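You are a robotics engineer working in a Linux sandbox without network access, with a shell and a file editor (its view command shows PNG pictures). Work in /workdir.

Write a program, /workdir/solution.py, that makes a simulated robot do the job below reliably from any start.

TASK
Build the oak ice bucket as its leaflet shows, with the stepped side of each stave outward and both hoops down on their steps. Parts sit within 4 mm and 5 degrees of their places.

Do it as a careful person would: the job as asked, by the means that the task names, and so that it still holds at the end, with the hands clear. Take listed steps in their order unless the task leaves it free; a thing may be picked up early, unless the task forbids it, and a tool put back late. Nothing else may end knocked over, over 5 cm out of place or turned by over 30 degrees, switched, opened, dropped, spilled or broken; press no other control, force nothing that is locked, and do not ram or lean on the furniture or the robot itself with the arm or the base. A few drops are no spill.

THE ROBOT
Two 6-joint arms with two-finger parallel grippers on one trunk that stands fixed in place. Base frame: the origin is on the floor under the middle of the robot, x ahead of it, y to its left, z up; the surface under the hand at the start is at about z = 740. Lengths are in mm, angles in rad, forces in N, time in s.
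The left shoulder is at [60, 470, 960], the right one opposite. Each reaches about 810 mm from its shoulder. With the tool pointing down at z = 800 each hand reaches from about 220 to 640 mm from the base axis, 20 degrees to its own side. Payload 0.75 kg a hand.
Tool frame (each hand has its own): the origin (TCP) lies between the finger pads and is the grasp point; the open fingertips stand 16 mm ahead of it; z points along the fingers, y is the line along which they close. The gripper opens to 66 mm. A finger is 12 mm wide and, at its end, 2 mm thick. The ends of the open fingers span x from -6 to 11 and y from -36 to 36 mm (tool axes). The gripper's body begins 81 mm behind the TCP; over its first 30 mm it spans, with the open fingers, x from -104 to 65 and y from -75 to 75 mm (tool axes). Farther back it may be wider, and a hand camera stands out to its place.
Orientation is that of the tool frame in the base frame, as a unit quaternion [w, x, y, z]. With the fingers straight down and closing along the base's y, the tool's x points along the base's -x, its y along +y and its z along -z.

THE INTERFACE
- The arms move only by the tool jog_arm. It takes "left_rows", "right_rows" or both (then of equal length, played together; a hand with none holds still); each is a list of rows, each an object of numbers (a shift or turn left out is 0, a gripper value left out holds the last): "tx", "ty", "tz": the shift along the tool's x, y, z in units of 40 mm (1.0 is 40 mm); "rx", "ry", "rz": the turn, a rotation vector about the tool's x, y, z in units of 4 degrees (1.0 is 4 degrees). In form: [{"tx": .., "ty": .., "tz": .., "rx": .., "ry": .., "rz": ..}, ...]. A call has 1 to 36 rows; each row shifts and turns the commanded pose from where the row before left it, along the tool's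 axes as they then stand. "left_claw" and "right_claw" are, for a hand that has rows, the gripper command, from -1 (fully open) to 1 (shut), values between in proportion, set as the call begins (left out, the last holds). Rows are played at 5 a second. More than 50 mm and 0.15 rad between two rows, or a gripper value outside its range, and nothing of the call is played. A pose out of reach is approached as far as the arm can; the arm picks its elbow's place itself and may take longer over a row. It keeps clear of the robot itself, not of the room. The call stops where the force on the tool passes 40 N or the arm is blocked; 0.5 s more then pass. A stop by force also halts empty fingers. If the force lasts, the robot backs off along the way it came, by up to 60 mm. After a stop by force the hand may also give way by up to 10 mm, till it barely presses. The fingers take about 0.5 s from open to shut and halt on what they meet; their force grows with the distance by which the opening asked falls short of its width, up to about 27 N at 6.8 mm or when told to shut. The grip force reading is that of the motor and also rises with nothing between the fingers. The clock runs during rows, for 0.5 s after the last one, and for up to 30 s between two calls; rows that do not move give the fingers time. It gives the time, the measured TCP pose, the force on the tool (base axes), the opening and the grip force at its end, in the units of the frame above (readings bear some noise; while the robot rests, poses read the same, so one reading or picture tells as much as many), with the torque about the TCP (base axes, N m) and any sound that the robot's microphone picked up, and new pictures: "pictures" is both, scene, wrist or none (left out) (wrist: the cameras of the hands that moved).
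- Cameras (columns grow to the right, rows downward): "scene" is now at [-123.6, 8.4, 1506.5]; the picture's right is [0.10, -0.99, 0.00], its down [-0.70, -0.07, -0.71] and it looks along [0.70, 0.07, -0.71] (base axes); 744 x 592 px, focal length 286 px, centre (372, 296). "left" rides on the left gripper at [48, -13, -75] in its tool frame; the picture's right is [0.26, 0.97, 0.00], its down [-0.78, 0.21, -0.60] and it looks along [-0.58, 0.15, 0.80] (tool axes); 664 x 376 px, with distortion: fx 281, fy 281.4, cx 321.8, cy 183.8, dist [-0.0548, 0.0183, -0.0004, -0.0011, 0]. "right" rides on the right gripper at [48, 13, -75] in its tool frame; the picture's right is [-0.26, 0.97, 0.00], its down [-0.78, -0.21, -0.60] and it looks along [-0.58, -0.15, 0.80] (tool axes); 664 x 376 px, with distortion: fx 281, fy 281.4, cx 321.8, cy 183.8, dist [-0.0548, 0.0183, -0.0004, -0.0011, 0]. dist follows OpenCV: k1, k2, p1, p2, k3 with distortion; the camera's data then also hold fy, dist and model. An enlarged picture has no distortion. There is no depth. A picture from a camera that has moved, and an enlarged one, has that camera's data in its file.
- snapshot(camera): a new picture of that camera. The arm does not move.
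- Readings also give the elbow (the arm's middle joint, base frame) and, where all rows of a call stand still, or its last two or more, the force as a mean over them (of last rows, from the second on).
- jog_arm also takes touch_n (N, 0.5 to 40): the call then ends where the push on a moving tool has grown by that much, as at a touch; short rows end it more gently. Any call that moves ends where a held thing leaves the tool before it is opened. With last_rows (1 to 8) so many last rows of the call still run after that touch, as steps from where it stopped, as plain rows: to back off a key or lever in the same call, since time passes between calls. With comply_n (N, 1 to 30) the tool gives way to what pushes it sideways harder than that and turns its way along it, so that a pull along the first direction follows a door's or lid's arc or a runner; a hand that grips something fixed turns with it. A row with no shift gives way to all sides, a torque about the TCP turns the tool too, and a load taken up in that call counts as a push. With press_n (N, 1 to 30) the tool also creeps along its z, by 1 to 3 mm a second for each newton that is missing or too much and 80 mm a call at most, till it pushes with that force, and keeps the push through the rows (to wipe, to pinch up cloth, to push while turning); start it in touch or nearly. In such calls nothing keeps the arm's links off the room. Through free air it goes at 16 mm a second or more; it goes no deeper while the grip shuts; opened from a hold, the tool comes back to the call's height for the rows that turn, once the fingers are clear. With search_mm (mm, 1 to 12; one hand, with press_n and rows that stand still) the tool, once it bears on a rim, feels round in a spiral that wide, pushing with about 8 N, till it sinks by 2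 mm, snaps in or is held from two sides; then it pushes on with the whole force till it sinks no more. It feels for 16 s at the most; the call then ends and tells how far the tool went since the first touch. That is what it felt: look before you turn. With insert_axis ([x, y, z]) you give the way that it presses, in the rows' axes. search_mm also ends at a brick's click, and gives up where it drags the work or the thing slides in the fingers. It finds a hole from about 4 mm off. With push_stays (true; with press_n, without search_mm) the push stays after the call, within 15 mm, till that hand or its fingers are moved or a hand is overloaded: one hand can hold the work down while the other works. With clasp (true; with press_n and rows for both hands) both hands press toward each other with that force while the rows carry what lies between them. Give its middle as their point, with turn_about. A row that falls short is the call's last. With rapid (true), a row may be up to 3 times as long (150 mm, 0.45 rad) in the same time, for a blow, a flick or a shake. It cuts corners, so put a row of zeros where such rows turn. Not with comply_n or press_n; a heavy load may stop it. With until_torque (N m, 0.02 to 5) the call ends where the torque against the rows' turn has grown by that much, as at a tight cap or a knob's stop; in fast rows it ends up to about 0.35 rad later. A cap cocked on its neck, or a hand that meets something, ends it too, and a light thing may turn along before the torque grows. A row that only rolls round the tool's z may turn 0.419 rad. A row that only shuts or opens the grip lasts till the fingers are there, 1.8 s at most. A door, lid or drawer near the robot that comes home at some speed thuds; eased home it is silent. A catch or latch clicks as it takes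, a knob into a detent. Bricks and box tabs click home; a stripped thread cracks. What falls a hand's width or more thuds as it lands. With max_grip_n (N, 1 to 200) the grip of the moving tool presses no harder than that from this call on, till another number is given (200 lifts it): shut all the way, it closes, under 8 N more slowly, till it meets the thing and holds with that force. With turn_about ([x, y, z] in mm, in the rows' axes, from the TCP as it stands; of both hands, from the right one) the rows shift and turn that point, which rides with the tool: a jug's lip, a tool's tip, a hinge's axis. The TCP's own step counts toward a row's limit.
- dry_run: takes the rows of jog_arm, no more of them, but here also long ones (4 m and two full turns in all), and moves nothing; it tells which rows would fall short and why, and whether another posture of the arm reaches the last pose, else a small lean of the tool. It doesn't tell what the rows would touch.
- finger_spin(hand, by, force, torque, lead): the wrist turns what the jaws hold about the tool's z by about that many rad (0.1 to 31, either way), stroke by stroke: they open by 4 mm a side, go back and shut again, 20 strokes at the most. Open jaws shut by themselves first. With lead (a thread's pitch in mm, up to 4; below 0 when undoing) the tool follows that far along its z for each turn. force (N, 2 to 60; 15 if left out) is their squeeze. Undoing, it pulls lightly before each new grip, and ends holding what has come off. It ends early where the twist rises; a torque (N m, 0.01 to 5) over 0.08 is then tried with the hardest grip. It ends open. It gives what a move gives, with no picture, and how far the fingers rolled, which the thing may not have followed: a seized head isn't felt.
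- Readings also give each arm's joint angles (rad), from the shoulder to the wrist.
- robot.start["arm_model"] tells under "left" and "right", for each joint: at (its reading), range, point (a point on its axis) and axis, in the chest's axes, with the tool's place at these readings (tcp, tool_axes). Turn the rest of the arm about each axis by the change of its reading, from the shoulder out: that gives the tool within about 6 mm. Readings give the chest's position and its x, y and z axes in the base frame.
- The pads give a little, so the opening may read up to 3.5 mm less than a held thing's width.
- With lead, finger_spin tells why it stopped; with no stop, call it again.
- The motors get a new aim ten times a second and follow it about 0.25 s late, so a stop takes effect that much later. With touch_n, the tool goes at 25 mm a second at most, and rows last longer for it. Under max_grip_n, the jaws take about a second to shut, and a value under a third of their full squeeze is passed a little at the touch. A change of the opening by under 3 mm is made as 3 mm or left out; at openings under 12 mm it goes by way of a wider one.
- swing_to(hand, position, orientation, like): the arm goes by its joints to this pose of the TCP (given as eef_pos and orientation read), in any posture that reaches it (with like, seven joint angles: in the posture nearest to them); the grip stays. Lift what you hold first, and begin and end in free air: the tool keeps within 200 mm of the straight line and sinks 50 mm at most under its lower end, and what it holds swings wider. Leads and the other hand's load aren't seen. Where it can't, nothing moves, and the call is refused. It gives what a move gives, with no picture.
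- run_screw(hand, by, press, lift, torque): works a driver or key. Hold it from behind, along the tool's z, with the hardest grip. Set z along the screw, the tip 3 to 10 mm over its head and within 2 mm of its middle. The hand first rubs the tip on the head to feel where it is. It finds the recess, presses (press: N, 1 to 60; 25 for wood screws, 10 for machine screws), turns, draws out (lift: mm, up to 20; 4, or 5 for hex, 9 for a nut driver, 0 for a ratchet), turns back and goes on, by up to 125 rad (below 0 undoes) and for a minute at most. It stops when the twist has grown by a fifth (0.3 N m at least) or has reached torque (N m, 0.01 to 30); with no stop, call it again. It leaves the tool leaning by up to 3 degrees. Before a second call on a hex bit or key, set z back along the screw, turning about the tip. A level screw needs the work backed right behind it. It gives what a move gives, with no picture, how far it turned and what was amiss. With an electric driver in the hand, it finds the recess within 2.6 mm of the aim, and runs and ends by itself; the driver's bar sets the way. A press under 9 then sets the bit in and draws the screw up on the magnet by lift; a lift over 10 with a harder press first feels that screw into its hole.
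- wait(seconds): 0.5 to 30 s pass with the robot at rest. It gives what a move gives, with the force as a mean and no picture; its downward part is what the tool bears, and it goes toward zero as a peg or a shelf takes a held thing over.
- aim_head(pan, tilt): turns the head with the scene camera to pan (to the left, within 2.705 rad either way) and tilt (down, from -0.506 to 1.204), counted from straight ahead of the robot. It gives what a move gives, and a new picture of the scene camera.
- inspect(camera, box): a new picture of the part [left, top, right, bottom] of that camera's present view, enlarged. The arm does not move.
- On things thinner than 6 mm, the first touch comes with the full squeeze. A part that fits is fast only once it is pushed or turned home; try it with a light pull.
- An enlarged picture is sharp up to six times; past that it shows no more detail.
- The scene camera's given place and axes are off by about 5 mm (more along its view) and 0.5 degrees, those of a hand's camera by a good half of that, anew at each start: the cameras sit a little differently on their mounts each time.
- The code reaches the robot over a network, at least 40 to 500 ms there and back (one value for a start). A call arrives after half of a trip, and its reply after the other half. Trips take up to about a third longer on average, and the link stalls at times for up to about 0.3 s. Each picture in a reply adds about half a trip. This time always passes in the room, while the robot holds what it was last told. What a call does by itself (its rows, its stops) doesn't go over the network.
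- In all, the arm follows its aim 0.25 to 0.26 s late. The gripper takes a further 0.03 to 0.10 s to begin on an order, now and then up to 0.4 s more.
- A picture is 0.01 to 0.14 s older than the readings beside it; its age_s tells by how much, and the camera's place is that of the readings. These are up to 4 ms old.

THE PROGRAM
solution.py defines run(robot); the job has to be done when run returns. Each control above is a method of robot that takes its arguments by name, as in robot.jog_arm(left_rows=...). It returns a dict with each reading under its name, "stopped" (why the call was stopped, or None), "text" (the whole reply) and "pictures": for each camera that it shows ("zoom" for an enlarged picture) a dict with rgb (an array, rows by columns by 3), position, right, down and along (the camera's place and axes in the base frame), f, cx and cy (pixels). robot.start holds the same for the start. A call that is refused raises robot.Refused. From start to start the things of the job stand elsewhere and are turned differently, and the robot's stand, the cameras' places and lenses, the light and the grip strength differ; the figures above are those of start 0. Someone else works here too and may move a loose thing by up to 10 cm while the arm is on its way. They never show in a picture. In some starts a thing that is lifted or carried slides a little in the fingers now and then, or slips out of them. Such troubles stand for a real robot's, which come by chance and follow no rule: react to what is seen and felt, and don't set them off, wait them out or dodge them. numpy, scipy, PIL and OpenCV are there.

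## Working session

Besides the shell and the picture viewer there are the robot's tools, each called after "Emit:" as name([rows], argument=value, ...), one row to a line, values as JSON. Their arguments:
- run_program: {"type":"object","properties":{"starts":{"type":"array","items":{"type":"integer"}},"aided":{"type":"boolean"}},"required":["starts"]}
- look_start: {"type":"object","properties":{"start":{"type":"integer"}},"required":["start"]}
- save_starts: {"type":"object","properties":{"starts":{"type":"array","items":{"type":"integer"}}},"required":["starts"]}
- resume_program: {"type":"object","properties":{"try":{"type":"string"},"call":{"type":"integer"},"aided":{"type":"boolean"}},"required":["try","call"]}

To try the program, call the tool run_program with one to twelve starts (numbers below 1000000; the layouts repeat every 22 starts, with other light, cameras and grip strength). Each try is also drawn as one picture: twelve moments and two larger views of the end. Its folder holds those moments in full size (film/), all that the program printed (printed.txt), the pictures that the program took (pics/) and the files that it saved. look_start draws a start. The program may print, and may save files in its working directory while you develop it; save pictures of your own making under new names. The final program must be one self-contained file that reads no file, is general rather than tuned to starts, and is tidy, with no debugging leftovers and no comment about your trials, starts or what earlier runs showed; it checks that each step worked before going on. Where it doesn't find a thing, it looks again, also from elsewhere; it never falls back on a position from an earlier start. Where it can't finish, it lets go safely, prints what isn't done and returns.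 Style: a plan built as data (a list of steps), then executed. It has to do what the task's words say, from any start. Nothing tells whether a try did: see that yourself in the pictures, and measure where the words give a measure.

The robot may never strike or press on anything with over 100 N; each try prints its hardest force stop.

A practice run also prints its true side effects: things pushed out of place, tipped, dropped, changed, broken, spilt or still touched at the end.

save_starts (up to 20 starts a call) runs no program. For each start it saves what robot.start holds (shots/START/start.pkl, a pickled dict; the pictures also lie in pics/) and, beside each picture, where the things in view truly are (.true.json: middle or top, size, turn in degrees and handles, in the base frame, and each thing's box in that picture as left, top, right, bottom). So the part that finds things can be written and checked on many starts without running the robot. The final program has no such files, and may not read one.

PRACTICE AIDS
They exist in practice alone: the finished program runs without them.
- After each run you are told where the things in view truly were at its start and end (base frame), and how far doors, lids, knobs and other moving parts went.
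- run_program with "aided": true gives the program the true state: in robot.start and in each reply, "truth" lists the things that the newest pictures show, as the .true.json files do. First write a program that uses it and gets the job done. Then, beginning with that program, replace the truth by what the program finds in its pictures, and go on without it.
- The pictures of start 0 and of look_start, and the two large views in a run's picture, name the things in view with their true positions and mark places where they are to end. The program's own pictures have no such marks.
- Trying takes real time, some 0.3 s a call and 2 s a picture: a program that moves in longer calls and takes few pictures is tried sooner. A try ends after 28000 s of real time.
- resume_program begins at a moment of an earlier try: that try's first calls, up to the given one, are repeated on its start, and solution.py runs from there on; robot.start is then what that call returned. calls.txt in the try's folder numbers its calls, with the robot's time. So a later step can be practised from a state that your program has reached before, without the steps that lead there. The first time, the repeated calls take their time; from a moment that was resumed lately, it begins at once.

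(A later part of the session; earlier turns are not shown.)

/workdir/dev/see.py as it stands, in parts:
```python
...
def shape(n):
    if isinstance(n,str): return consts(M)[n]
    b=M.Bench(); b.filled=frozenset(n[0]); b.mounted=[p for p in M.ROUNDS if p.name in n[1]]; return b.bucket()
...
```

View /workdir/pics/ends038.png

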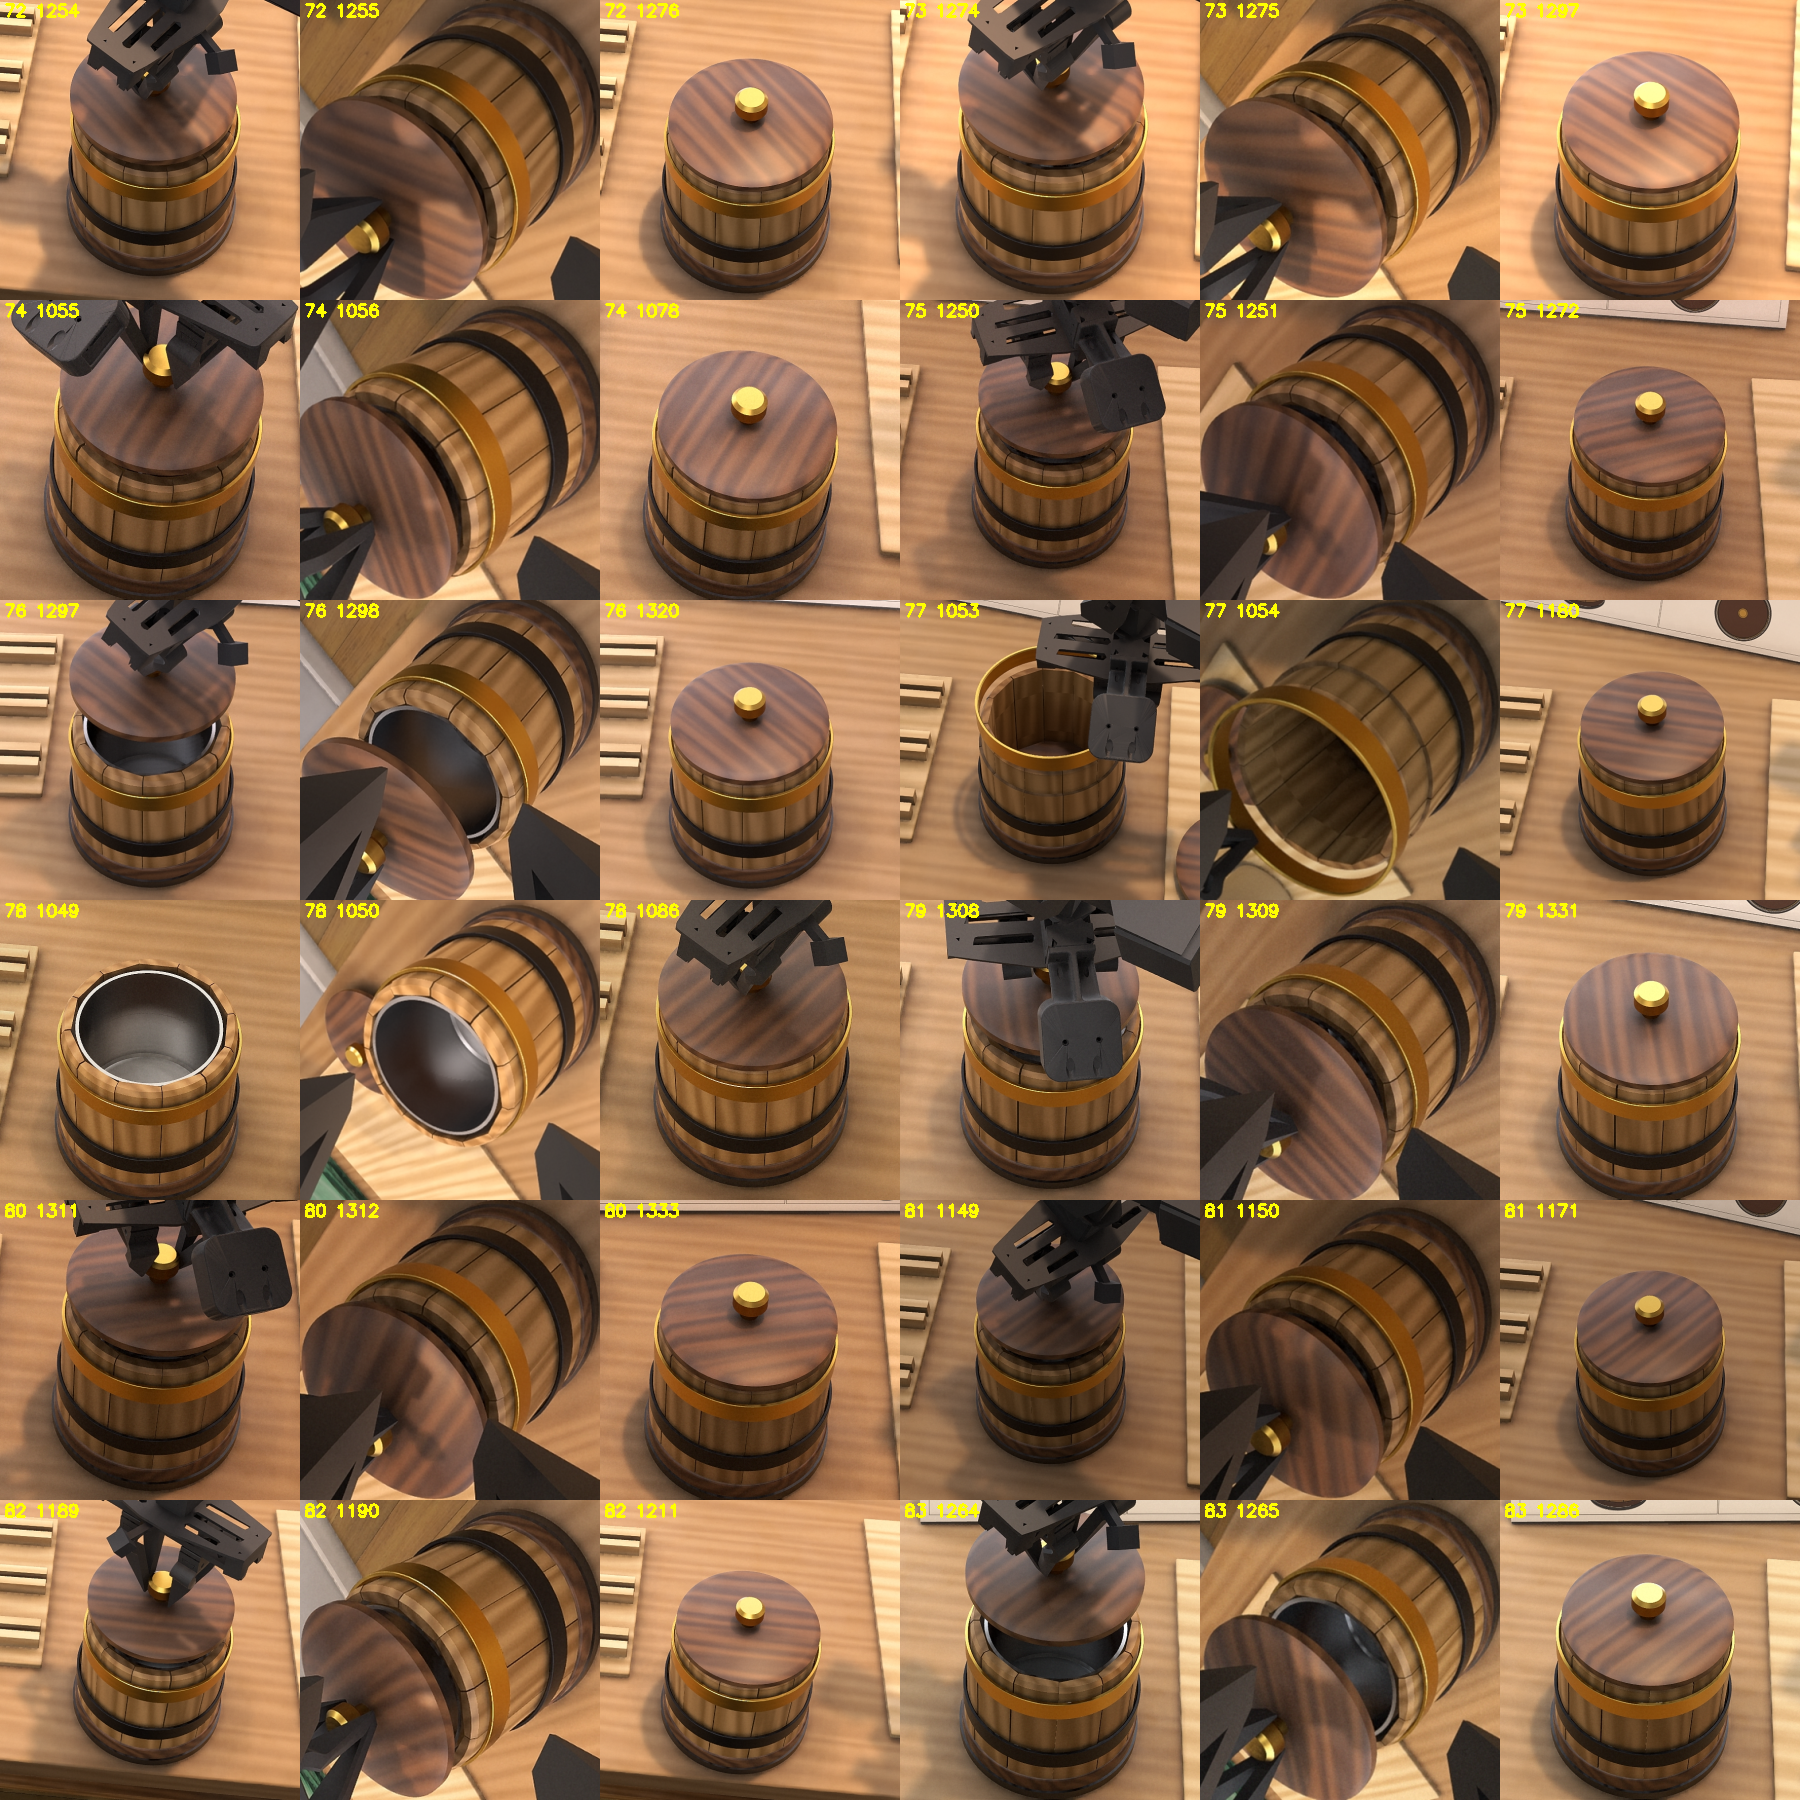

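View /workdir/pics/b.png

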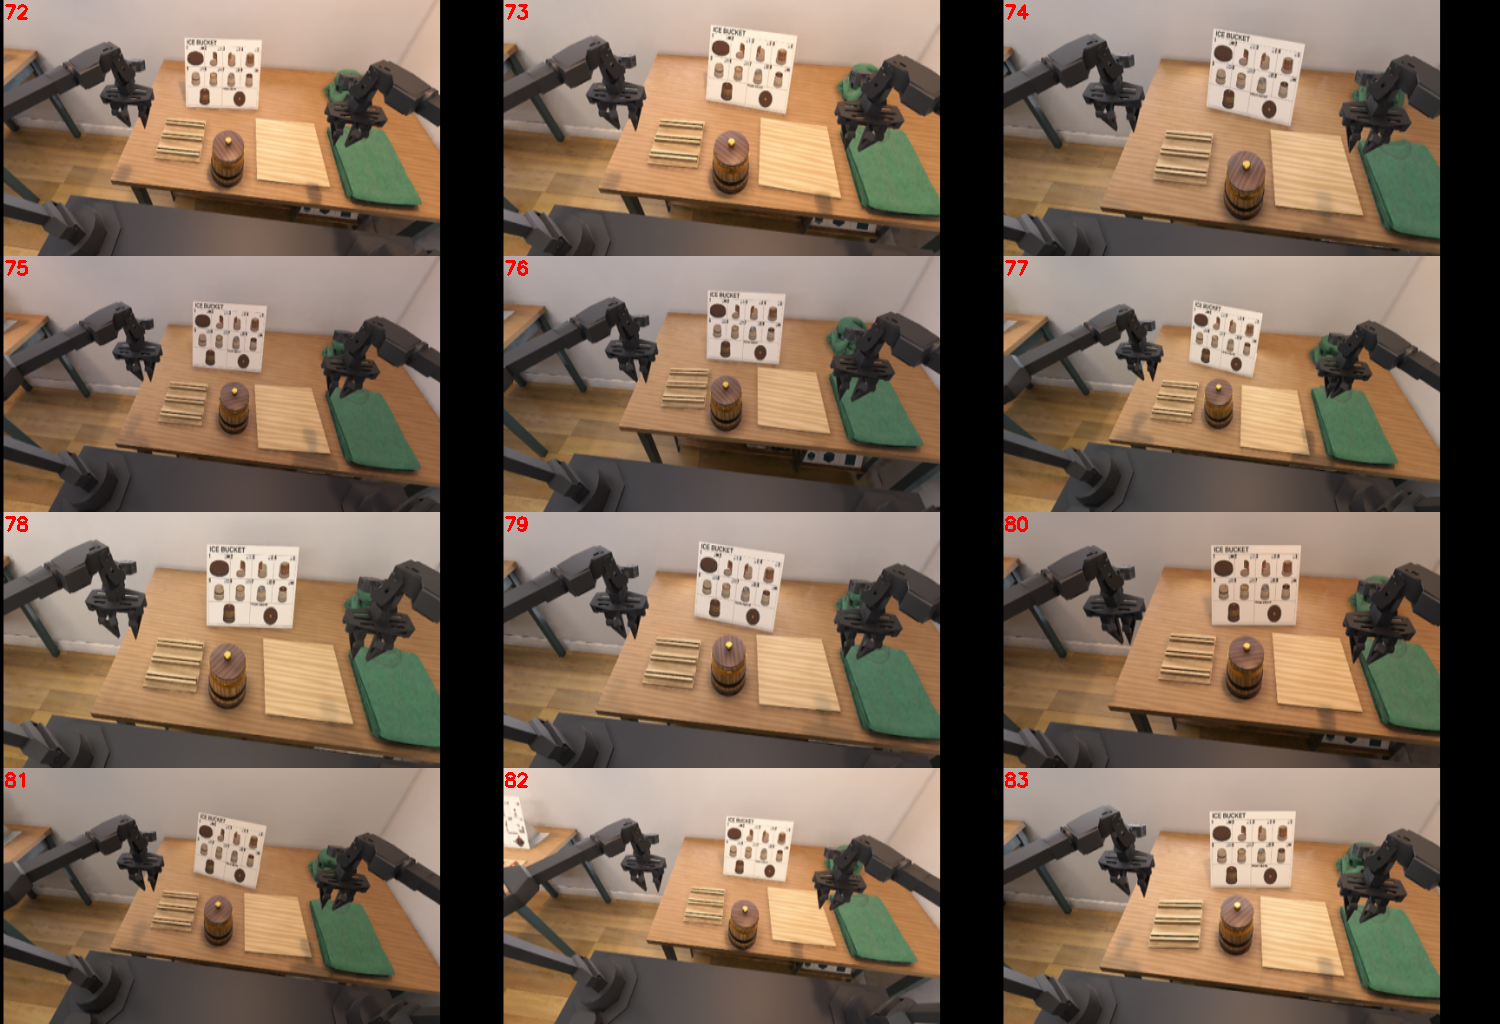

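```bash
cd /workdir; cat > dev/measure.py <<'E'
"""lines: start; bottom x y turn; 12 x (x y turn); hoops etc. as x y"""
import sys,numpy as np
for line in open(sys.argv[1]):
    if not line.strip(): continue
    p=[[float(v) for v in q.split()] for q in line.split(';')]
    s,b,st,rest=int(p[0][0]),p[1],np.array(p[2:14]),np.array(p[14:])
    d=st[:,:2]-b[:2]; a=np.degrees(np.arctan2(d[:,1],d[:,0])); k=np.round((a-b[2])/30); slot=b[2]+30*k
    off=np.hypot(*(d-64.4*np.c_[np.cos(np.radians(slot)),np.sin(np.radians(slot))]).T)
    turn=(st[:,2]-slot-90+180)%360-180
    print(s,'slots',len(set(k%12)),'worst stave %.1f mm %.0f deg'%(off.max(),abs(turn).max()),'rounds',np.hypot(*(rest-b[:2]).T).round(1))
E
cat > dev/t038.txt <<'E'
72; 388 27 117; 334 61 -123; 418 -30 28; 442 -8 58; 385 -38 -2; 358 84 -153; 324 29 -92; 446 56 118; 423 81 148; 391 91 177; 331 -3 -62; 353 -28 -34; 452 24 87; 389 27; 389 26; 388 26
73; 395 19 -83; 369 -40 -23; 447 58 127; 434 -32 37; 331 11 -84; 459 27 97; 454 -6 67; 356 71 -143; 344 -20 -53; 335 44 -113; 420 78 157; 387 83 -173; 402 -45 7; 395 19; 395 19; 394 19
74; 329 -36 -96; 264 -29 -97; 355 -95 24; 303 23 -156; 276 2 -127; 322 -100 -6; 393 -43 83; 291 -88 -36; 381 -75 53; 388 -10 113; 270 -62 -65; 336 28 174; 367 16 143; 329 -36; 328 -36; 328 -36
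75; 408 8 99; 368 59 -142; 385 -52 -21; 449 -42 38; 418 -56 9; 344 -2 -81; 398 72 -171; 432 68 158; 468 -15 69; 472 18 100; 358 -32 -51; 458 48 129; 348 32 -111; 408 8; 408 8; 407 9
76; 440 52 -76; 377 70 -106; 486 97 134; 485 6 45; 502 68 105; 395 99 -136; 377 37 -76; 424 114 -167; 456 -11 14; 422 -10 -14; 502 35 75; 393 7 -46; 457 114 164; 439 52; 440 52; 439 53
77; 414 78 90; 381 134 -149; 414 143 -180; 381 23 -31; 446 22 30; 414 14 -1; 479 78 90; 349 78 -90; 470 46 60; 446 135 150; 470 111 121; 358 46 -60; 358 110 -120; 415 79; 414 78; 414 78
78; 383 40 118; 381 -24 -2; 417 95 148; 349 -15 -32; 326 10 -62; 319 43 -93; 352 97 -152; 414 -17 29; 385 105 179; 438 6 58; 448 38 88; 328 74 -122; 440 70 118; 383 40; 383 40; 381 41
79; 416 30 58; 451 84 147; 359 0 -62; 481 27 88; 387 87 -153; 414 -35 -2; 382 -25 -32; 352 32 -93; 447 -27 28; 362 65 -123; 474 60 117; 419 94 178; 471 -4 58; 416 30; 417 30; 417 30
80; 436 -28 49; 500 -40 79; 497 -7 109; 387 14 -131; 449 35 169; 424 -91 -11; 485 -70 49; 478 21 140; 394 -77 -42; 373 -16 -101; 375 -49 -71; 457 -89 18; 415 33 -161; 437 -28; 436 -28; 435 -28
81; 381 74 157; 356 14 -23; 389 10 8; 432 113 127; 317 66 -82; 372 138 -173; 330 35 -52; 321 98 -112; 441 49 68; 406 133 157; 445 82 98; 341 125 -142; 421 23 38; 381 74; 380 74; 381 74
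82; 373 -52 -125; 321 -15 -126; 401 -110 25; 368 -116 -5; 438 -58 85; 426 -89 55; 432 -26 115; 315 -79 -65; 347 6 -155; 411 0 145; 379 12 175; 309 -46 -94; 336 -105 -34; 373 -51; 373 -53; 373 -53
83; 414 4 170; 372 -46 -40; 436 -57 21; 455 53 140; 477 -7 81; 403 -60 -10; 474 26 111; 463 -38 50; 353 -19 -70; 391 64 -160; 425 67 170; 364 45 -131; 350 14 -99; 413 3; 414 4; 412 3
E
python dev/measure.py dev/t038.txt
```

```text
72 slots 12 worst stave 1.4 mm 1 deg rounds [1.  1.4 1. ]
73 slots 12 worst stave 0.9 mm 1 deg rounds [0. 0. 1.]
74 slots 12 worst stave 1.2 mm 1 deg rounds [0. 1. 1.]
75 slots 12 worst stave 1.1 mm 1 deg rounds [0.  0.  1.4]
76 slots 12 worst stave 1.1 mm 2 deg rounds [1.  0.  1.4]
77 slots 12 worst stave 1.2 mm 1 deg rounds [1.4 0.  0. ]
78 slots 12 worst stave 0.8 mm 1 deg rounds [0.  0.  2.2]
79 slots 12 worst stave 1.2 mm 1 deg rounds [0. 1. 1.]
80 slots 12 worst stave 0.8 mm 1 deg rounds [1. 0. 1.]
81 slots 12 worst stave 1.4 mm 1 deg rounds [0. 1. 0.]
82 slots 12 worst stave 1.4 mm 1 deg rounds [1. 1. 1.]
83 slots 12 worst stave 1.3 mm 1 deg rounds [1.4 0.  2.2]
```

Emit:
run_program(starts=[84,85,86,87,88,89,90,91,92,93])

```text
start 84: the program ran to its end; ended at 1952 s after 1155 calls; force stops 0; side effects: none; picture: runs/039_start84/film.png
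truly, at the start (base frame, mm): bucket bottom middle [524.0, -18.0, 753.0], turned 110.0 degrees; oak stave middle [432.0, 358.0, 746.0], turned -173.0 degrees; oak stave middle [489.0, 435.0, 746.0], turned -153.0 degrees; oak stave middle [376.0, 223.0, 747.0], turned 85.0 degrees; oak stave middle [363.0, 173.0, 746.0], turned -97.0 degrees; oak stave middle [566.0, 286.0, 771.0], turned 26.0 degrees; oak stave middle [523.0, 269.0, 754.0], turned 179.0 degrees; oak stave middle [618.0, 300.0, 809.0], turned -70.0 degrees; oak stave middle [614.0, 375.0, 746.0], turned 142.0 degrees; oak stave middle [641.0, 285.0, 812.0], turned -93.0 degrees; oak stave middle [672.0, 174.0, 765.0], turned -94.0 degrees; oak stave middle [445.0, 173.0, 755.0], turned -11.0 degrees; oak stave middle [575.0, 147.0, 771.0], turned -102.0 degrees; black hoop middle [614.0, -223.0, 757.0], turned -91.0 degrees; brass hoop middle [458.0, -382.0, 757.0], turned -91.0 degrees; steel liner middle [620.0, -388.0, 802.0], turned -91.0 degrees
truly, at the end (base frame, mm): bucket bottom middle [443.0, -29.0, 753.0], turned 105.0 degrees; oak stave middle [427.0, -92.0, 814.0], turned -15.0 degrees; oak stave middle [460.0, -92.0, 814.0], turned 15.0 degrees; oak stave middle [459.0, 33.0, 814.0], turned 165.0 degrees; oak stave middle [381.0, -47.0, 814.0], turned -74.0 degrees; oak stave middle [489.0, -75.0, 814.0], turned 45.0 degrees; oak stave middle [397.0, 16.0, 814.0], turned -135.0 degrees; oak stave middle [505.0, -13.0, 814.0], turned 106.0 degrees; oak stave middle [398.0, -76.0, 814.0], turned -45.0 degrees; oak stave middle [488.0, 16.0, 814.0], turned 135.0 degrees; oak stave middle [426.0, 33.0, 814.0], turned -165.0 degrees; oak stave middle [381.0, -13.0, 814.0], turned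 -104.0 degrees; oak stave middle [506.0, -46.0, 814.0], turned 76.0 degrees; black hoop middle [443.0, -30.0, 793.0], turned -18.0 degrees; brass hoop middle [443.0, -29.0, 853.0], turned -10.0 degrees; bucket lid middle [442.0, -29.0, 888.0], turned 105.0 degrees
stave 9: what the left hand held has slipped out
stave 11: the cameras do not show what the left hand should hold
The ice bucket is built.

start 85: the program ran to its end; ended at 1992 s after 1089 calls; force stops 0; side effects: none; picture: runs/039_start85/film.png
truly, at the start (base frame, mm): bucket bottom middle [417.0, 113.0, 753.0], turned -99.0 degrees; oak stave middle [373.0, 565.0, 747.0], turned 15.0 degrees; oak stave middle [397.0, 397.0, 812.0], turned -91.0 degrees; oak stave middle [396.0, 345.0, 812.0], turned -91.0 degrees; oak stave middle [363.0, 196.0, 747.0], turned 140.0 degrees; oak stave middle [289.0, 402.0, 746.0], turned -78.0 degrees; oak stave middle [472.0, 396.0, 812.0], turned -91.0 degrees; oak stave middle [471.0, 344.0, 812.0], turned -91.0 degrees; oak stave middle [450.0, 206.0, 762.0], turned -38.0 degrees; oak stave middle [437.0, 449.0, 754.0], turned -178.0 degrees; oak stave middle [544.0, 509.0, 750.0], turned 131.0 degrees; oak stave middle [638.0, 265.0, 774.0], turned -49.0 degrees; oak stave middle [435.0, 286.0, 752.0], turned 177.0 degrees; black hoop middle [501.0, -79.0, 757.0], turned -87.0 degrees; brass hoop middle [357.0, -248.0, 757.0], turned -87.0 degrees; steel liner middle [519.0, -244.0, 802.0], turned -87.0 degrees
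truly, at the end (base frame, mm): bucket bottom middle [417.0, 113.0, 753.0], turned -99.0 degrees; oak stave middle [428.0, 176.0, 814.0], turned 171.0 degrees; oak stave middle [407.0, 50.0, 814.0], turned -9.0 degrees; oak stave middle [368.0, 154.0, 814.0], turned -128.0 degrees; oak stave middle [467.0, 73.0, 814.0], turned 51.0 degrees; oak stave middle [440.0, 53.0, 814.0], turned 21.0 degrees; oak stave middle [394.0, 173.0, 814.0], turned -159.0 degrees; oak stave middle [478.0, 136.0, 814.0], turned 111.0 degrees; oak stave middle [481.0, 103.0, 814.0], turned 80.0 degrees; oak stave middle [377.0, 63.0, 814.0], turned -39.0 degrees; oak stave middle [354.0, 124.0, 814.0], turned -100.0 degrees; oak stave middle [458.0, 162.0, 814.0], turned 141.0 degrees; oak stave middle [357.0, 90.0, 814.0], turned -70.0 degrees; black hoop middle [417.0, 113.0, 793.0], turned -52.0 degrees; brass hoop middle [418.0, 114.0, 853.0], turned 54.0 degrees; bucket lid middle [417.0, 113.0, 887.0], turned -96.0 degrees
stave 1: the other hand did not get hold of the stave
stave 6: a stave is not where it was seen
stave 11: what the left hand held has slipped out
The ice bucket is built.

start 86: the program ran to its end; ended at 2665 s after 1385 calls; force stops 0; side effects: none; picture: runs/039_start86/film.png
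truly, at the start (base frame, mm): bucket bottom middle [527.0, -76.0, 753.0], turned -56.0 degrees; oak stave middle [510.0, 241.0, 768.0], turned -72.0 degrees; oak stave middle [354.0, 4.0, 746.0], turned -30.0 degrees; oak stave middle [475.0, 109.0, 754.0], turned 179.0 degrees; oak stave middle [433.0, 92.0, 812.0], turned -90.0 degrees; oak stave middle [631.0, 115.0, 757.0], turned 148.0 degrees; oak stave middle [510.0, 196.0, 812.0], turned -90.0 degrees; oak stave middle [401.0, 300.0, 748.0], turned 139.0 degrees; oak stave middle [669.0, 84.0, 746.0], turned 93.0 degrees; oak stave middle [633.0, 204.0, 763.0], turned -85.0 degrees; oak stave middle [397.0, 256.0, 770.0], turned 100.0 degrees; oak stave middle [495.0, 195.0, 808.0], turned 93.0 degrees; oak stave middle [320.0, 214.0, 746.0], turned -123.0 degrees; black hoop middle [587.0, -290.0, 757.0], turned -90.0 degrees; brass hoop middle [433.0, -450.0, 757.0], turned -90.0 degrees; steel liner middle [595.0, -455.0, 802.0], turned -90.0 degrees
truly, at the end (base frame, mm): bucket bottom middle [424.0, -89.0, 753.0], turned -60.0 degrees; oak stave middle [488.0, -89.0, 814.0], turned 91.0 degrees; oak stave middle [480.0, -57.0, 814.0], turned 120.0 degrees; oak stave middle [424.0, -25.0, 814.0], turned 180.0 degrees; oak stave middle [456.0, -34.0, 814.0], turned 150.0 degrees; oak stave middle [392.0, -34.0, 814.0], turned -150.0 degrees; oak stave middle [359.0, -90.0, 814.0], turned -89.0 degrees; oak stave middle [391.0, -146.0, 814.0], turned -30.0 degrees; oak stave middle [368.0, -57.0, 814.0], turned -120.0 degrees; oak stave middle [424.0, -154.0, 814.0], turned 0.0 degrees; oak stave middle [480.0, -121.0, 814.0], turned 60.0 degrees; oak stave middle [368.0, -122.0, 814.0], turned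 -60.0 degrees; oak stave middle [456.0, -145.0, 814.0], turned 30.0 degrees; black hoop middle [424.0, -89.0, 793.0], turned -108.0 degrees; brass hoop middle [423.0, -90.0, 853.0], turned -60.0 degrees; bucket lid middle [424.0, -88.0, 888.0], turned 86.0 degrees
stave 4: a stave is not where it was seen
stave 8: the fingers did not get hold of a stave
stave 8: the fingers did not get hold of a stave
stave 8: a stave is not where it was seen
stave 8: a stave is not where it was seen
stave 9: a stave is not where it was seen
stave 9: a stave is not where it was seen
stave 9: the cameras do not show what the left hand should hold
stave 10: the cameras do not show what the left hand should hold
stave 11: a stave is not where it was seen
stave 11: no stave is found that can be gripped
stave 11: a stave is not where it was seen
stave 11: a stave is not where it was seen
stave 11: a stave is not where it was seen
stave 11: a stave is not where it was seen
The ice bucket is built.

start 87: the program ran to its end; ended at 1778 s after 1132 calls; force stops 0; side effects: none; picture: runs/039_start87/film.png
truly, at the start (base frame, mm): bucket bottom middle [513.0, 5.0, 753.0], turned 91.0 degrees; oak stave middle [377.0, 198.0, 768.0], turned 103.0 degrees; oak stave middle [369.0, 279.0, 763.0], turned 87.0 degrees; oak stave middle [401.0, 445.0, 756.0], turned -5.0 degrees; oak stave middle [613.0, 181.0, 762.0], turned -71.0 degrees; oak stave middle [457.0, 463.0, 747.0], turned 25.0 degrees; oak stave middle [343.0, 400.0, 753.0], turned 15.0 degrees; oak stave middle [619.0, 216.0, 763.0], turned -76.0 degrees; oak stave middle [424.0, 112.0, 747.0], turned -72.0 degrees; oak stave middle [542.0, 360.0, 812.0], turned -86.0 degrees; oak stave middle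 [584.0, 333.0, 761.0], turned 103.0 degrees; oak stave middle [470.0, 289.0, 768.0], turned 87.0 degrees; oak stave middle [602.0, 168.0, 749.0], turned 170.0 degrees; black hoop middle [553.0, -177.0, 757.0], turned -92.0 degrees; brass hoop middle [340.0, -328.0, 757.0], turned 19.0 degrees; steel liner middle [556.0, -342.0, 802.0], turned -92.0 degrees
truly, at the end (base frame, mm): bucket bottom middle [373.0, 28.0, 753.0], turned 94.0 degrees; oak stave middle [431.0, 0.0, 814.0], turned 63.0 degrees; oak stave middle [377.0, -36.0, 814.0], turned 4.0 degrees; oak stave middle [427.0, 64.0, 814.0], turned 124.0 degrees; oak stave middle [337.0, 82.0, 814.0], turned -147.0 degrees; oak stave middle [402.0, 86.0, 814.0], turned 154.0 degrees; oak stave middle [309.0, 24.0, 814.0], turned -86.0 degrees; oak stave middle [369.0, 93.0, 814.0], turned -176.0 degrees; oak stave middle [409.0, -25.0, 814.0], turned 33.0 degrees; oak stave middle [438.0, 33.0, 814.0], turned 95.0 degrees; oak stave middle [345.0, -30.0, 814.0], turned -26.0 degrees; oak stave middle [320.0, -8.0, 814.0], turned -56.0 degrees; oak stave middle [315.0, 57.0, 814.0], turned -117.0 degrees; black hoop middle [373.0, 28.0, 793.0], turned -66.0 degrees; brass hoop middle [374.0, 28.0, 853.0], turned 169.0 degrees; bucket lid middle [373.0, 29.0, 888.0], turned -93.0 degrees
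stave 8: a stave is not where it was seen
steel liner: the fingers did not get hold of the steel liner
The ice bucket is built.

start 88: the program ran to its end; ended at 1591 s after 1107 calls; force stops 1, the hardest at 40 N; side effects: none; picture: runs/039_start88/film.png
truly, at the start (base frame, mm): bucket bottom middle [526.0, 29.0, 753.0], turned -96.0 degrees; oak stave middle [479.0, 325.0, 771.0], turned 98.0 degrees; oak stave middle [553.0, 405.0, 760.0], turned -53.0 degrees; oak stave middle [482.0, 243.0, 812.0], turned -90.0 degrees; oak stave middle [482.0, 192.0, 812.0], turned -90.0 degrees; oak stave middle [611.0, 456.0, 746.0], turned 112.0 degrees; oak stave middle [609.0, 393.0, 762.0], turned -36.0 degrees; oak stave middle [356.0, 330.0, 747.0], turned 152.0 degrees; oak stave middle [379.0, 275.0, 751.0], turned -159.0 degrees; oak stave middle [632.0, 348.0, 812.0], turned -90.0 degrees; oak stave middle [454.0, 289.0, 762.0], turned -86.0 degrees; oak stave middle [632.0, 244.0, 812.0], turned -90.0 degrees; oak stave middle [650.0, 97.0, 747.0], turned -149.0 degrees; black hoop middle [608.0, -189.0, 757.0], turned -91.0 degrees; brass hoop middle [453.0, -347.0, 757.0], turned -91.0 degrees; steel liner middle [615.0, -354.0, 802.0], turned -91.0 degrees
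truly, at the end (base frame, mm): bucket bottom middle [427.0, 37.0, 753.0], turned -92.0 degrees; oak stave middle [363.0, 40.0, 814.0], turned -92.0 degrees; oak stave middle [393.0, -18.0, 814.0], turned -33.0 degrees; oak stave middle [485.0, 67.0, 814.0], turned 118.0 degrees; oak stave middle [492.0, 35.0, 814.0], turned 88.0 degrees; oak stave middle [397.0, 94.0, 814.0], turned -153.0 degrees; oak stave middle [373.0, 71.0, 814.0], turned -122.0 degrees; oak stave middle [425.0, -28.0, 814.0], turned -3.0 degrees; oak stave middle [457.0, -20.0, 814.0], turned 27.0 degrees; oak stave middle [462.0, 92.0, 814.0], turned 148.0 degrees; oak stave middle [370.0, 7.0, 814.0], turned -62.0 degrees; oak stave middle [429.0, 101.0, 814.0], turned 177.0 degrees; oak stave middle [483.0, 3.0, 814.0], turned 58.0 degrees; black hoop middle [428.0, 37.0, 793.0], turned -74.0 degrees; brass hoop middle [428.0, 37.0, 853.0], turned 52.0 degrees; steel liner middle [429.0, 36.0, 820.0], turned -55.0 degrees
The ice bucket is built.

start 89: the program ran to its end; ended at 2005 s after 1283 calls; force stops 0; side effects: none; picture: runs/039_start89/film.png
truly, at the start (base frame, mm): bucket bottom middle [555.0, 77.0, 753.0], turned -80.0 degrees; oak stave middle [452.0, 347.0, 768.0], turned -143.0 degrees; oak stave middle [544.0, 420.0, 753.0], turned -178.0 degrees; oak stave middle [391.0, 274.0, 760.0], turned 96.0 degrees; oak stave middle [505.0, 421.0, 768.0], turned 120.0 degrees; oak stave middle [376.0, 418.0, 752.0], turned 147.0 degrees; oak stave middle [304.0, 482.0, 747.0], turned 93.0 degrees; oak stave middle [488.0, 287.0, 770.0], turned 176.0 degrees; oak stave middle [577.0, 242.0, 768.0], turned -101.0 degrees; oak stave middle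 [695.0, 407.0, 756.0], turned -97.0 degrees; oak stave middle [582.0, 347.0, 812.0], turned -89.0 degrees; oak stave middle [595.0, 307.0, 769.0], turned 78.0 degrees; oak stave middle [528.0, 321.0, 770.0], turned 25.0 degrees; black hoop middle [599.0, -120.0, 757.0], turned -173.0 degrees; brass hoop middle [365.0, -289.0, 757.0], turned 81.0 degrees; steel liner middle [596.0, -304.0, 802.0], turned -90.0 degrees
truly, at the end (base frame, mm): bucket bottom middle [373.0, 75.0, 753.0], turned -79.0 degrees; oak stave middle [421.0, 117.0, 814.0], turned 131.0 degrees; oak stave middle [330.0, 124.0, 814.0], turned -139.0 degrees; oak stave middle [325.0, 32.0, 814.0], turned -49.0 degrees; oak stave middle [352.0, 14.0, 814.0], turned -19.0 degrees; oak stave middle [310.0, 62.0, 814.0], turned -78.0 degrees; oak stave middle [360.0, 138.0, 814.0], turned -169.0 degrees; oak stave middle [416.0, 27.0, 814.0], turned 41.0 degrees; oak stave middle [434.0, 55.0, 814.0], turned 71.0 degrees; oak stave middle [394.0, 136.0, 814.0], turned 161.0 degrees; oak stave middle [436.0, 87.0, 814.0], turned 101.0 degrees; oak stave middle [386.0, 12.0, 814.0], turned 11.0 degrees; oak stave middle [311.0, 96.0, 814.0], turned -109.0 degrees; black hoop middle [373.0, 75.0, 793.0], turned -161.0 degrees; brass hoop middle [373.0, 75.0, 853.0], turned -132.0 degrees; bucket lid middle [373.0, 76.0, 888.0], turned -156.0 degrees
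stave 4: what the left hand held has slipped out
stave 9: the stave has slid in the fingers
stave 12: what the left hand held has slipped out
The ice bucket is built.

start 90: the program ran to its end; ended at 2120 s after 1463 calls; force stops 0; side effects: none; picture: runs/039_start90/film.png
truly, at the start (base frame, mm): bucket bottom middle [439.0, 112.0, 753.0], turned 51.0 degrees; oak stave middle [555.0, 502.0, 756.0], turned -81.0 degrees; oak stave middle [307.0, 225.0, 756.0], turned 139.0 degrees; oak stave middle [635.0, 252.0, 767.0], turned 87.0 degrees; oak stave middle [460.0, 431.0, 775.0], turned -110.0 degrees; oak stave middle [451.0, 376.0, 771.0], turned -62.0 degrees; oak stave middle [332.0, 341.0, 748.0], turned 178.0 degrees; oak stave middle [469.0, 304.0, 773.0], turned 95.0 degrees; oak stave middle [555.0, 303.0, 771.0], turned -101.0 degrees; oak stave middle [345.0, 400.0, 765.0], turned 88.0 degrees; oak stave middle [533.0, 396.0, 812.0], turned -90.0 degrees; oak stave middle [533.0, 345.0, 812.0], turned -89.0 degrees; oak stave middle [333.0, 484.0, 746.0], turned 165.0 degrees; black hoop middle [537.0, -90.0, 757.0], turned -90.0 degrees; brass hoop middle [327.0, -257.0, 757.0], turned -172.0 degrees; steel liner middle [545.0, -255.0, 802.0], turned -90.0 degrees
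truly, at the end (base frame, mm): bucket bottom middle [384.0, 155.0, 753.0], turned 55.0 degrees; oak stave middle [331.0, 192.0, 814.0], turned -126.0 degrees; oak stave middle [436.0, 118.0, 814.0], turned 55.0 degrees; oak stave middle [411.0, 97.0, 814.0], turned 26.0 degrees; oak stave middle [319.0, 161.0, 814.0], turned -96.0 degrees; oak stave middle [378.0, 91.0, 814.0], turned -4.0 degrees; oak stave middle [325.0, 128.0, 814.0], turned -65.0 degrees; oak stave middle [420.0, 208.0, 814.0], turned 146.0 degrees; oak stave middle [389.0, 220.0, 814.0], turned 176.0 degrees; oak stave middle [356.0, 214.0, 814.0], turned -155.0 degrees; oak stave middle [442.0, 183.0, 814.0], turned 115.0 degrees; oak stave middle [448.0, 150.0, 814.0], turned 85.0 degrees; oak stave middle [347.0, 102.0, 814.0], turned -36.0 degrees; black hoop middle [384.0, 155.0, 793.0], turned -50.0 degrees; brass hoop middle [383.0, 155.0, 853.0], turned 142.0 degrees; bucket lid middle [382.0, 156.0, 887.0], turned -160.0 degrees
stave 1: the stave has slid in the fingers
stave 1: the stave has slid in the fingers
stave 1: the stave has slid in the fingers
stave 1: the stave has slid in the fingers
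stave 1: the stave has slid in the fingers
stave 8: the cameras do not show what the right hand should hold
stave 12: what the left hand held has slipped out
brass hoop: the fingers did not get hold of the brass hoop
The ice bucket is built.

start 91: the program ran to its end; ended at 1729 s after 1101 calls; force stops 1, the hardest at 52 N; side effects: none; picture: runs/039_start91/film.png
truly, at the start (base frame, mm): bucket bottom middle [520.0, -19.0, 753.0], turned -8.0 degrees; oak stave middle [335.0, 327.0, 750.0], turned 142.0 degrees; oak stave middle [460.0, 373.0, 747.0], turned -59.0 degrees; oak stave middle [464.0, 181.0, 779.0], turned -88.0 degrees; oak stave middle [276.0, 199.0, 746.0], turned -108.0 degrees; oak stave middle [458.0, 298.0, 812.0], turned -91.0 degrees; oak stave middle [526.0, 114.0, 769.0], turned 170.0 degrees; oak stave middle [402.0, 45.0, 746.0], turned 24.0 degrees; oak stave middle [420.0, 311.0, 760.0], turned 7.0 degrees; oak stave middle [501.0, 309.0, 752.0], turned -3.0 degrees; oak stave middle [532.0, 195.0, 779.0], turned -112.0 degrees; oak stave middle [343.0, 218.0, 757.0], turned 30.0 degrees; oak stave middle [448.0, 155.0, 771.0], turned 89.0 degrees; black hoop middle [548.0, -243.0, 757.0], turned -92.0 degrees; brass hoop middle [390.0, -398.0, 757.0], turned -92.0 degrees; steel liner middle [552.0, -408.0, 802.0], turned -92.0 degrees
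truly, at the end (base frame, mm): bucket bottom middle [375.0, -19.0, 753.0], turned -10.0 degrees; oak stave middle [363.0, -83.0, 814.0], turned -10.0 degrees; oak stave middle [311.0, -8.0, 814.0], turned -100.0 degrees; oak stave middle [436.0, 3.0, 814.0], turned 110.0 degrees; oak stave middle [397.0, -80.0, 814.0], turned 20.0 degrees; oak stave middle [417.0, 30.0, 814.0], turned 140.0 degrees; oak stave middle [387.0, 45.0, 814.0], turned 169.0 degrees; oak stave middle [353.0, 42.0, 814.0], turned -161.0 degrees; oak stave middle [314.0, -41.0, 814.0], turned -69.0 degrees; oak stave middle [333.0, -68.0, 814.0], turned -41.0 degrees; oak stave middle [326.0, 23.0, 814.0], turned -132.0 degrees; oak stave middle [424.0, -61.0, 814.0], turned 49.0 degrees; oak stave middle [438.0, -31.0, 814.0], turned 79.0 degrees; black hoop middle [375.0, -19.0, 793.0], turned -81.0 degrees; brass hoop middle [375.0, -19.0, 853.0], turned -30.0 degrees; steel liner middle [375.0, -18.0, 820.0], turned -4.0 degrees
The ice bucket is built.

start 92: the program ran to its end; ended at 1816 s after 1109 calls; force stops 0; side effects: none; picture: runs/039_start92/film.png
truly, at the start (base frame, mm): bucket bottom middle [483.0, -72.0, 753.0], turned -77.0 degrees; oak stave middle [383.0, 248.0, 812.0], turned -90.0 degrees; oak stave middle [385.0, 196.0, 812.0], turned -90.0 degrees; oak stave middle [461.0, 253.0, 771.0], turned -90.0 degrees; oak stave middle [458.0, 32.0, 752.0], turned -69.0 degrees; oak stave middle [537.0, 331.0, 747.0], turned -71.0 degrees; oak stave middle [581.0, 10.0, 747.0], turned -133.0 degrees; oak stave middle [458.0, 144.0, 812.0], turned -90.0 degrees; oak stave middle [571.0, 202.0, 765.0], turned -84.0 degrees; oak stave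 middle [533.0, 248.0, 812.0], turned -90.0 degrees; oak stave middle [343.0, 356.0, 746.0], turned -156.0 degrees; oak stave middle [364.0, 176.0, 797.0], turned 92.0 degrees; oak stave middle [562.0, 53.0, 757.0], turned -51.0 degrees; black hoop middle [523.0, -276.0, 757.0], turned -86.0 degrees; brass hoop middle [363.0, -448.0, 757.0], turned 13.0 degrees; steel liner middle [541.0, -440.0, 802.0], turned -86.0 degrees
truly, at the end (base frame, mm): bucket bottom middle [379.0, -80.0, 753.0], turned -81.0 degrees; oak stave middle [430.0, -40.0, 814.0], turned 129.0 degrees; oak stave middle [369.0, -16.0, 814.0], turned -171.0 degrees; oak stave middle [319.0, -57.0, 814.0], turned -111.0 degrees; oak stave middle [329.0, -120.0, 814.0], turned -52.0 degrees; oak stave middle [316.0, -90.0, 814.0], turned -82.0 degrees; oak stave middle [439.0, -104.0, 814.0], turned 68.0 degrees; oak stave middle [403.0, -20.0, 814.0], turned 159.0 degrees; oak stave middle [420.0, -130.0, 814.0], turned 39.0 degrees; oak stave middle [339.0, -30.0, 814.0], turned -141.0 degrees; oak stave middle [389.0, -144.0, 814.0], turned 9.0 degrees; oak stave middle [356.0, -140.0, 814.0], turned -21.0 degrees; oak stave middle [443.0, -70.0, 814.0], turned 99.0 degrees; black hoop middle [379.0, -81.0, 793.0], turned -77.0 degrees; brass hoop middle [379.0, -80.0, 853.0], turned 33.0 degrees; bucket lid middle [379.0, -80.0, 887.0], turned 122.0 degrees
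stave 2: the fingers did not get hold of a stave
stave 3: what the left hand held has slipped out
stave 3: the fingers did not get hold of a stave
stave 4: the left arm finds no free way
The ice bucket is built.

start 93: the program ran to its end; ended at 2207 s after 1288 calls; force stops 0; side effects: none; picture: runs/039_start93/film.png
truly, at the start (base frame, mm): bucket bottom middle [564.0, 45.0, 753.0], turned -111.0 degrees; oak stave middle [433.0, 348.0, 812.0], turned -92.0 degrees; oak stave middle [514.0, 328.0, 772.0], turned -78.0 degrees; oak stave middle [426.0, 187.0, 771.0], turned 89.0 degrees; oak stave middle [599.0, 385.0, 757.0], turned 84.0 degrees; oak stave middle [416.0, 432.0, 746.0], turned -134.0 degrees; oak stave middle [465.0, 278.0, 774.0], turned 3.0 degrees; oak stave middle [665.0, 296.0, 746.0], turned 34.0 degrees; oak stave middle [322.0, 214.0, 746.0], turned -80.0 degrees; oak stave middle [412.0, 329.0, 765.0], turned -179.0 degrees; oak stave middle [647.0, 428.0, 747.0], turned -77.0 degrees; oak stave middle [358.0, 344.0, 756.0], turned 23.0 degrees; oak stave middle [526.0, 261.0, 768.0], turned -142.0 degrees; black hoop middle [581.0, -155.0, 757.0], turned -90.0 degrees; brass hoop middle [426.0, -314.0, 757.0], turned -90.0 degrees; steel liner middle [588.0, -320.0, 802.0], turned -90.0 degrees
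truly, at the end (base frame, mm): bucket bottom middle [376.0, 43.0, 753.0], turned -110.0 degrees; oak stave middle [440.0, 55.0, 814.0], turned 100.0 degrees; oak stave middle [335.0, 93.0, 814.0], turned -140.0 degrees; oak stave middle [437.0, 22.0, 814.0], turned 70.0 degrees; oak stave middle [398.0, 104.0, 814.0], turned 160.0 degrees; oak stave middle [327.0, 2.0, 814.0], turned -50.0 degrees; oak stave middle [365.0, 107.0, 814.0], turned -169.0 degrees; oak stave middle [313.0, 32.0, 814.0], turned -79.0 degrees; oak stave middle [388.0, -20.0, 814.0], turned 10.0 degrees; oak stave middle [316.0, 65.0, 814.0], turned -109.0 degrees; oak stave middle [426.0, 85.0, 814.0], turned 131.0 degrees; oak stave middle [354.0, -17.0, 814.0], turned -20.0 degrees; oak stave middle [418.0, -6.0, 814.0], turned 40.0 degrees; black hoop middle [377.0, 44.0, 793.0], turned -99.0 degrees; brass hoop middle [377.0, 44.0, 853.0], turned 21.0 degrees; steel liner middle [378.0, 44.0, 820.0], turned 49.0 degrees
stave 12: the fingers did not get hold of a stave
stave 12: what the left hand held has slipped out
steel liner: what the right hand held has slipped out
steel liner: the bucket is not where it was
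steel liner: the bucket is not where it was
steel liner: the bucket is not where it was
steel liner: the bucket is not where it was
The ice bucket is built.
```

```bash
cd /workdir; cat > dev/t039.txt <<'E'
84; 443 -29 105; 427 -92 -15; 460 -92 15; 459 33 165; 381 -47 -74; 489 -75 45; 397 16 -135; 505 -13 106; 398 -76 -45; 488 16 135; 426 33 -165; 381 -13 -104; 506 -46 76; 443 -30; 443 -29; 442 -29
85; 417 113 -99; 428 176 171; 407 50 -9; 368 154 -128; 467 73 51; 440 53 21; 394 173 -159; 478 136 111; 481 103 80; 377 63 -39; 354 124 -100; 458 162 141; 357 90 -70; 417 113; 418 114; 417 113
86; 424 -89 -60; 488 -89 91; 480 -57 120; 424 -25 180; 456 -34 150; 392 -34 -150; 359 -90 -89; 391 -146 -30; 368 -57 -120; 424 -154 0; 480 -121 60; 368 -122 -60; 456 -145 30; 424 -89; 423 -90; 424 -88
87; 373 28 94; 431 0 63; 377 -36 4; 427 64 124; 337 82 -147; 402 86 154; 309 24 -86; 369 93 -176; 409 -25 33; 438 33 95; 345 -30 -26; 320 -8 -56; 315 57 -117; 373 28; 374 28; 373 29
88; 427 37 -92; 363 40 -92; 393 -18 -33; 485 67 118; 492 35 88; 397 94 -153; 373 71 -122; 425 -28 -3; 457 -20 27; 462 92 148; 370 7 -62; 429 101 177; 483 3 58; 428 37; 428 37; 429 36
89; 373 75 -79; 421 117 131; 330 124 -139; 325 32 -49; 352 14 -19; 310 62 -78; 360 138 -169; 416 27 41; 434 55 71; 394 136 161; 436 87 101; 386 12 11; 311 96 -109; 373 75; 373 75; 373 76
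90; 384 155 55; 331 192 -126; 436 118 55; 411 97 26; 319 161 -96; 378 91 -4; 325 128 -65; 420 208 146; 389 220 176; 356 214 -155; 442 183 115; 448 150 85; 347 102 -36; 384 155; 383 155; 382 156
91; 375 -19 -10; 363 -83 -10; 311 -8 -100; 436 3 110; 397 -80 20; 417 30 140; 387 45 169; 353 42 -161; 314 -41 -69; 333 -68 -41; 326 23 -132; 424 -61 49; 438 -31 79; 375 -19; 375 -19; 375 -18
92; 379 -80 -81; 430 -40 129; 369 -16 -171; 319 -57 -111; 329 -120 -52; 316 -90 -82; 439 -104 68; 403 -20 159; 420 -130 39; 339 -30 -141; 389 -144 9; 356 -140 -21; 443 -70 99; 379 -81; 379 -80; 379 -80
93; 376 43 -110; 440 55 100; 335 93 -140; 437 22 70; 398 104 160; 327 2 -50; 365 107 -169; 313 32 -79; 388 -20 10; 316 65 -109; 426 85 131; 354 -17 -20; 418 -6 40; 377 44; 377 44; 378 44
E
python dev/measure.py dev/t039.txt
R=$(for s in 84 85 86 87 88 89 90 91 92 93; do echo 039_start$s; done); B=2 python dev/ends.py $R; cp pics/a.png pics/ends039.png
python - <<'E'
import cv2,glob,numpy as np
t=[]
for s in range(84,94):
    f=sorted(glob.glob(f'/workdir/runs/039_start{s}/film/*.png'))[-1]
    im=cv2.imread(f); h,w=im.shape[:2]
    im=im[int(h*.22):int(h*.8),int(w*.1):]
    im=cv2.resize(im,(500,256),interpolation=cv2.INTER_AREA)
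    cv2.putText(im,str(s),(4,18),0,.6,(0,0,255),2); t.append(im)
t+=[t[0]*0]*2
cv2.imwrite('/workdir/pics/b.png',np.vstack([np.hstack(t[i:i+3]) for i in range(0,12,3)]))
E
echo slips; grep -c "slipped out" runs/03[89]_start*/printed.txt; cat runs/03[89]_start*/printed.txt | sed 's/^stave [0-9]*/stave/' | sort | uniq -c | sort -rn
```

```text
84 slots 12 worst stave 1.6 mm 1 deg rounds [1. 0. 1.]
85 slots 12 worst stave 1.1 mm 1 deg rounds [0.  1.4 0. ]
86 slots 12 worst stave 1.5 mm 1 deg rounds [0.  1.4 1. ]
87 slots 12 worst stave 0.9 mm 1 deg rounds [0. 1. 1.]
88 slots 12 worst stave 1.4 mm 1 deg rounds [1.  1.  2.2]
89 slots 12 worst stave 1.1 mm 1 deg rounds [0. 0. 1.]
90 slots 12 worst stave 1.0 mm 1 deg rounds [0.  1.  2.2]
91 slots 12 worst stave 1.0 mm 2 deg rounds [0. 0. 1.]
92 slots 12 worst stave 1.1 mm 1 deg rounds [1. 0. 0.]
93 slots 12 worst stave 1.1 mm 1 deg rounds [1.4 1.4 2.2]
039_start84 [1217, 1205, 1195, 1166, 1154, 1111, 1099]
039_start85 [1149, 1094, 1045, 945]
039_start86 [1450, 1438, 1428, 1401, 1389, 1379, 1346, 1336]
039_start87 [1190, 1178, 1168, 1145, 1133, 1075, 1043, 1006]
039_start88 [1162, 1150, 1140, 1130, 1108, 1040, 1030, 1020]
039_start89 [1344, 1331, 1321, 1311, 1288, 1177]
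039_start90 [1524, 1480, 1467, 1429, 1341, 1331, 1321, 1311]
039_start91 [1157, 1145, 1135, 1113, 1101, 1067, 1012, 962]
039_start92 [1167, 1155, 1127, 1118, 1108, 1070, 1060, 1050]
039_start93 [1350, 1338, 1305, 1290, 1275, 1244, 1217, 1183]
slips
runs/038_start72/printed.txt:3
runs/038_start73/printed.txt:0
runs/038_start74/printed.txt:0
runs/038_start75/printed.txt:0
runs/038_start76/printed.txt:1
runs/038_start77/printed.txt:0
runs/038_start78/printed.txt:2
runs/038_start79/printed.txt:2
runs/038_start80/printed.txt:3
runs/038_start81/printed.txt:1
runs/038_start82/printed.txt:0
runs/038_start83/printed.txt:0
runs/039_start84/printed.txt:1
runs/039_start85/printed.txt:1
runs/039_start86/printed.txt:0
runs/039_start87/printed.txt:0
runs/039_start88/printed.txt:0
runs/039_start89/printed.txt:2
runs/039_start90/printed.txt:1
runs/039_start91/printed.txt:0
runs/039_start92/printed.txt:1
runs/039_start93/printed.txt:2
     22 The ice bucket is built.
     17 stave: a stave is not where it was seen
     16 stave: the fingers did not get hold of a stave
     15 stave: what the left hand held has slipped out
     10 stave: the cameras do not show what the left hand should hold
      6 stave: the stave has slid in the fingers
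      5 steel liner: the bucket is not where it was
      4 stave: the other hand did not get hold of the stave
      4 stave: no stave is found that can be gripped
      3 steel liner: the fingers did not get hold of the steel liner
      3 stave: the cameras do not show what the right hand should hold
      2 stave: the stave did not go into its place
      2 brass hoop: what the right hand held has slipped out
      2 black hoop: what the right hand held has slipped out
      1 steel liner: what the right hand held has slipped out
      1 stave: the left arm finds no free way
      1 stave: the bucket is not where it was
      1 brass hoop: the fingers did not get hold of the brass hoop
      1 brass hoop: the brass hoop has slid in the fingers
      1 black hoop: the fingers did not get hold of the black hoop
```

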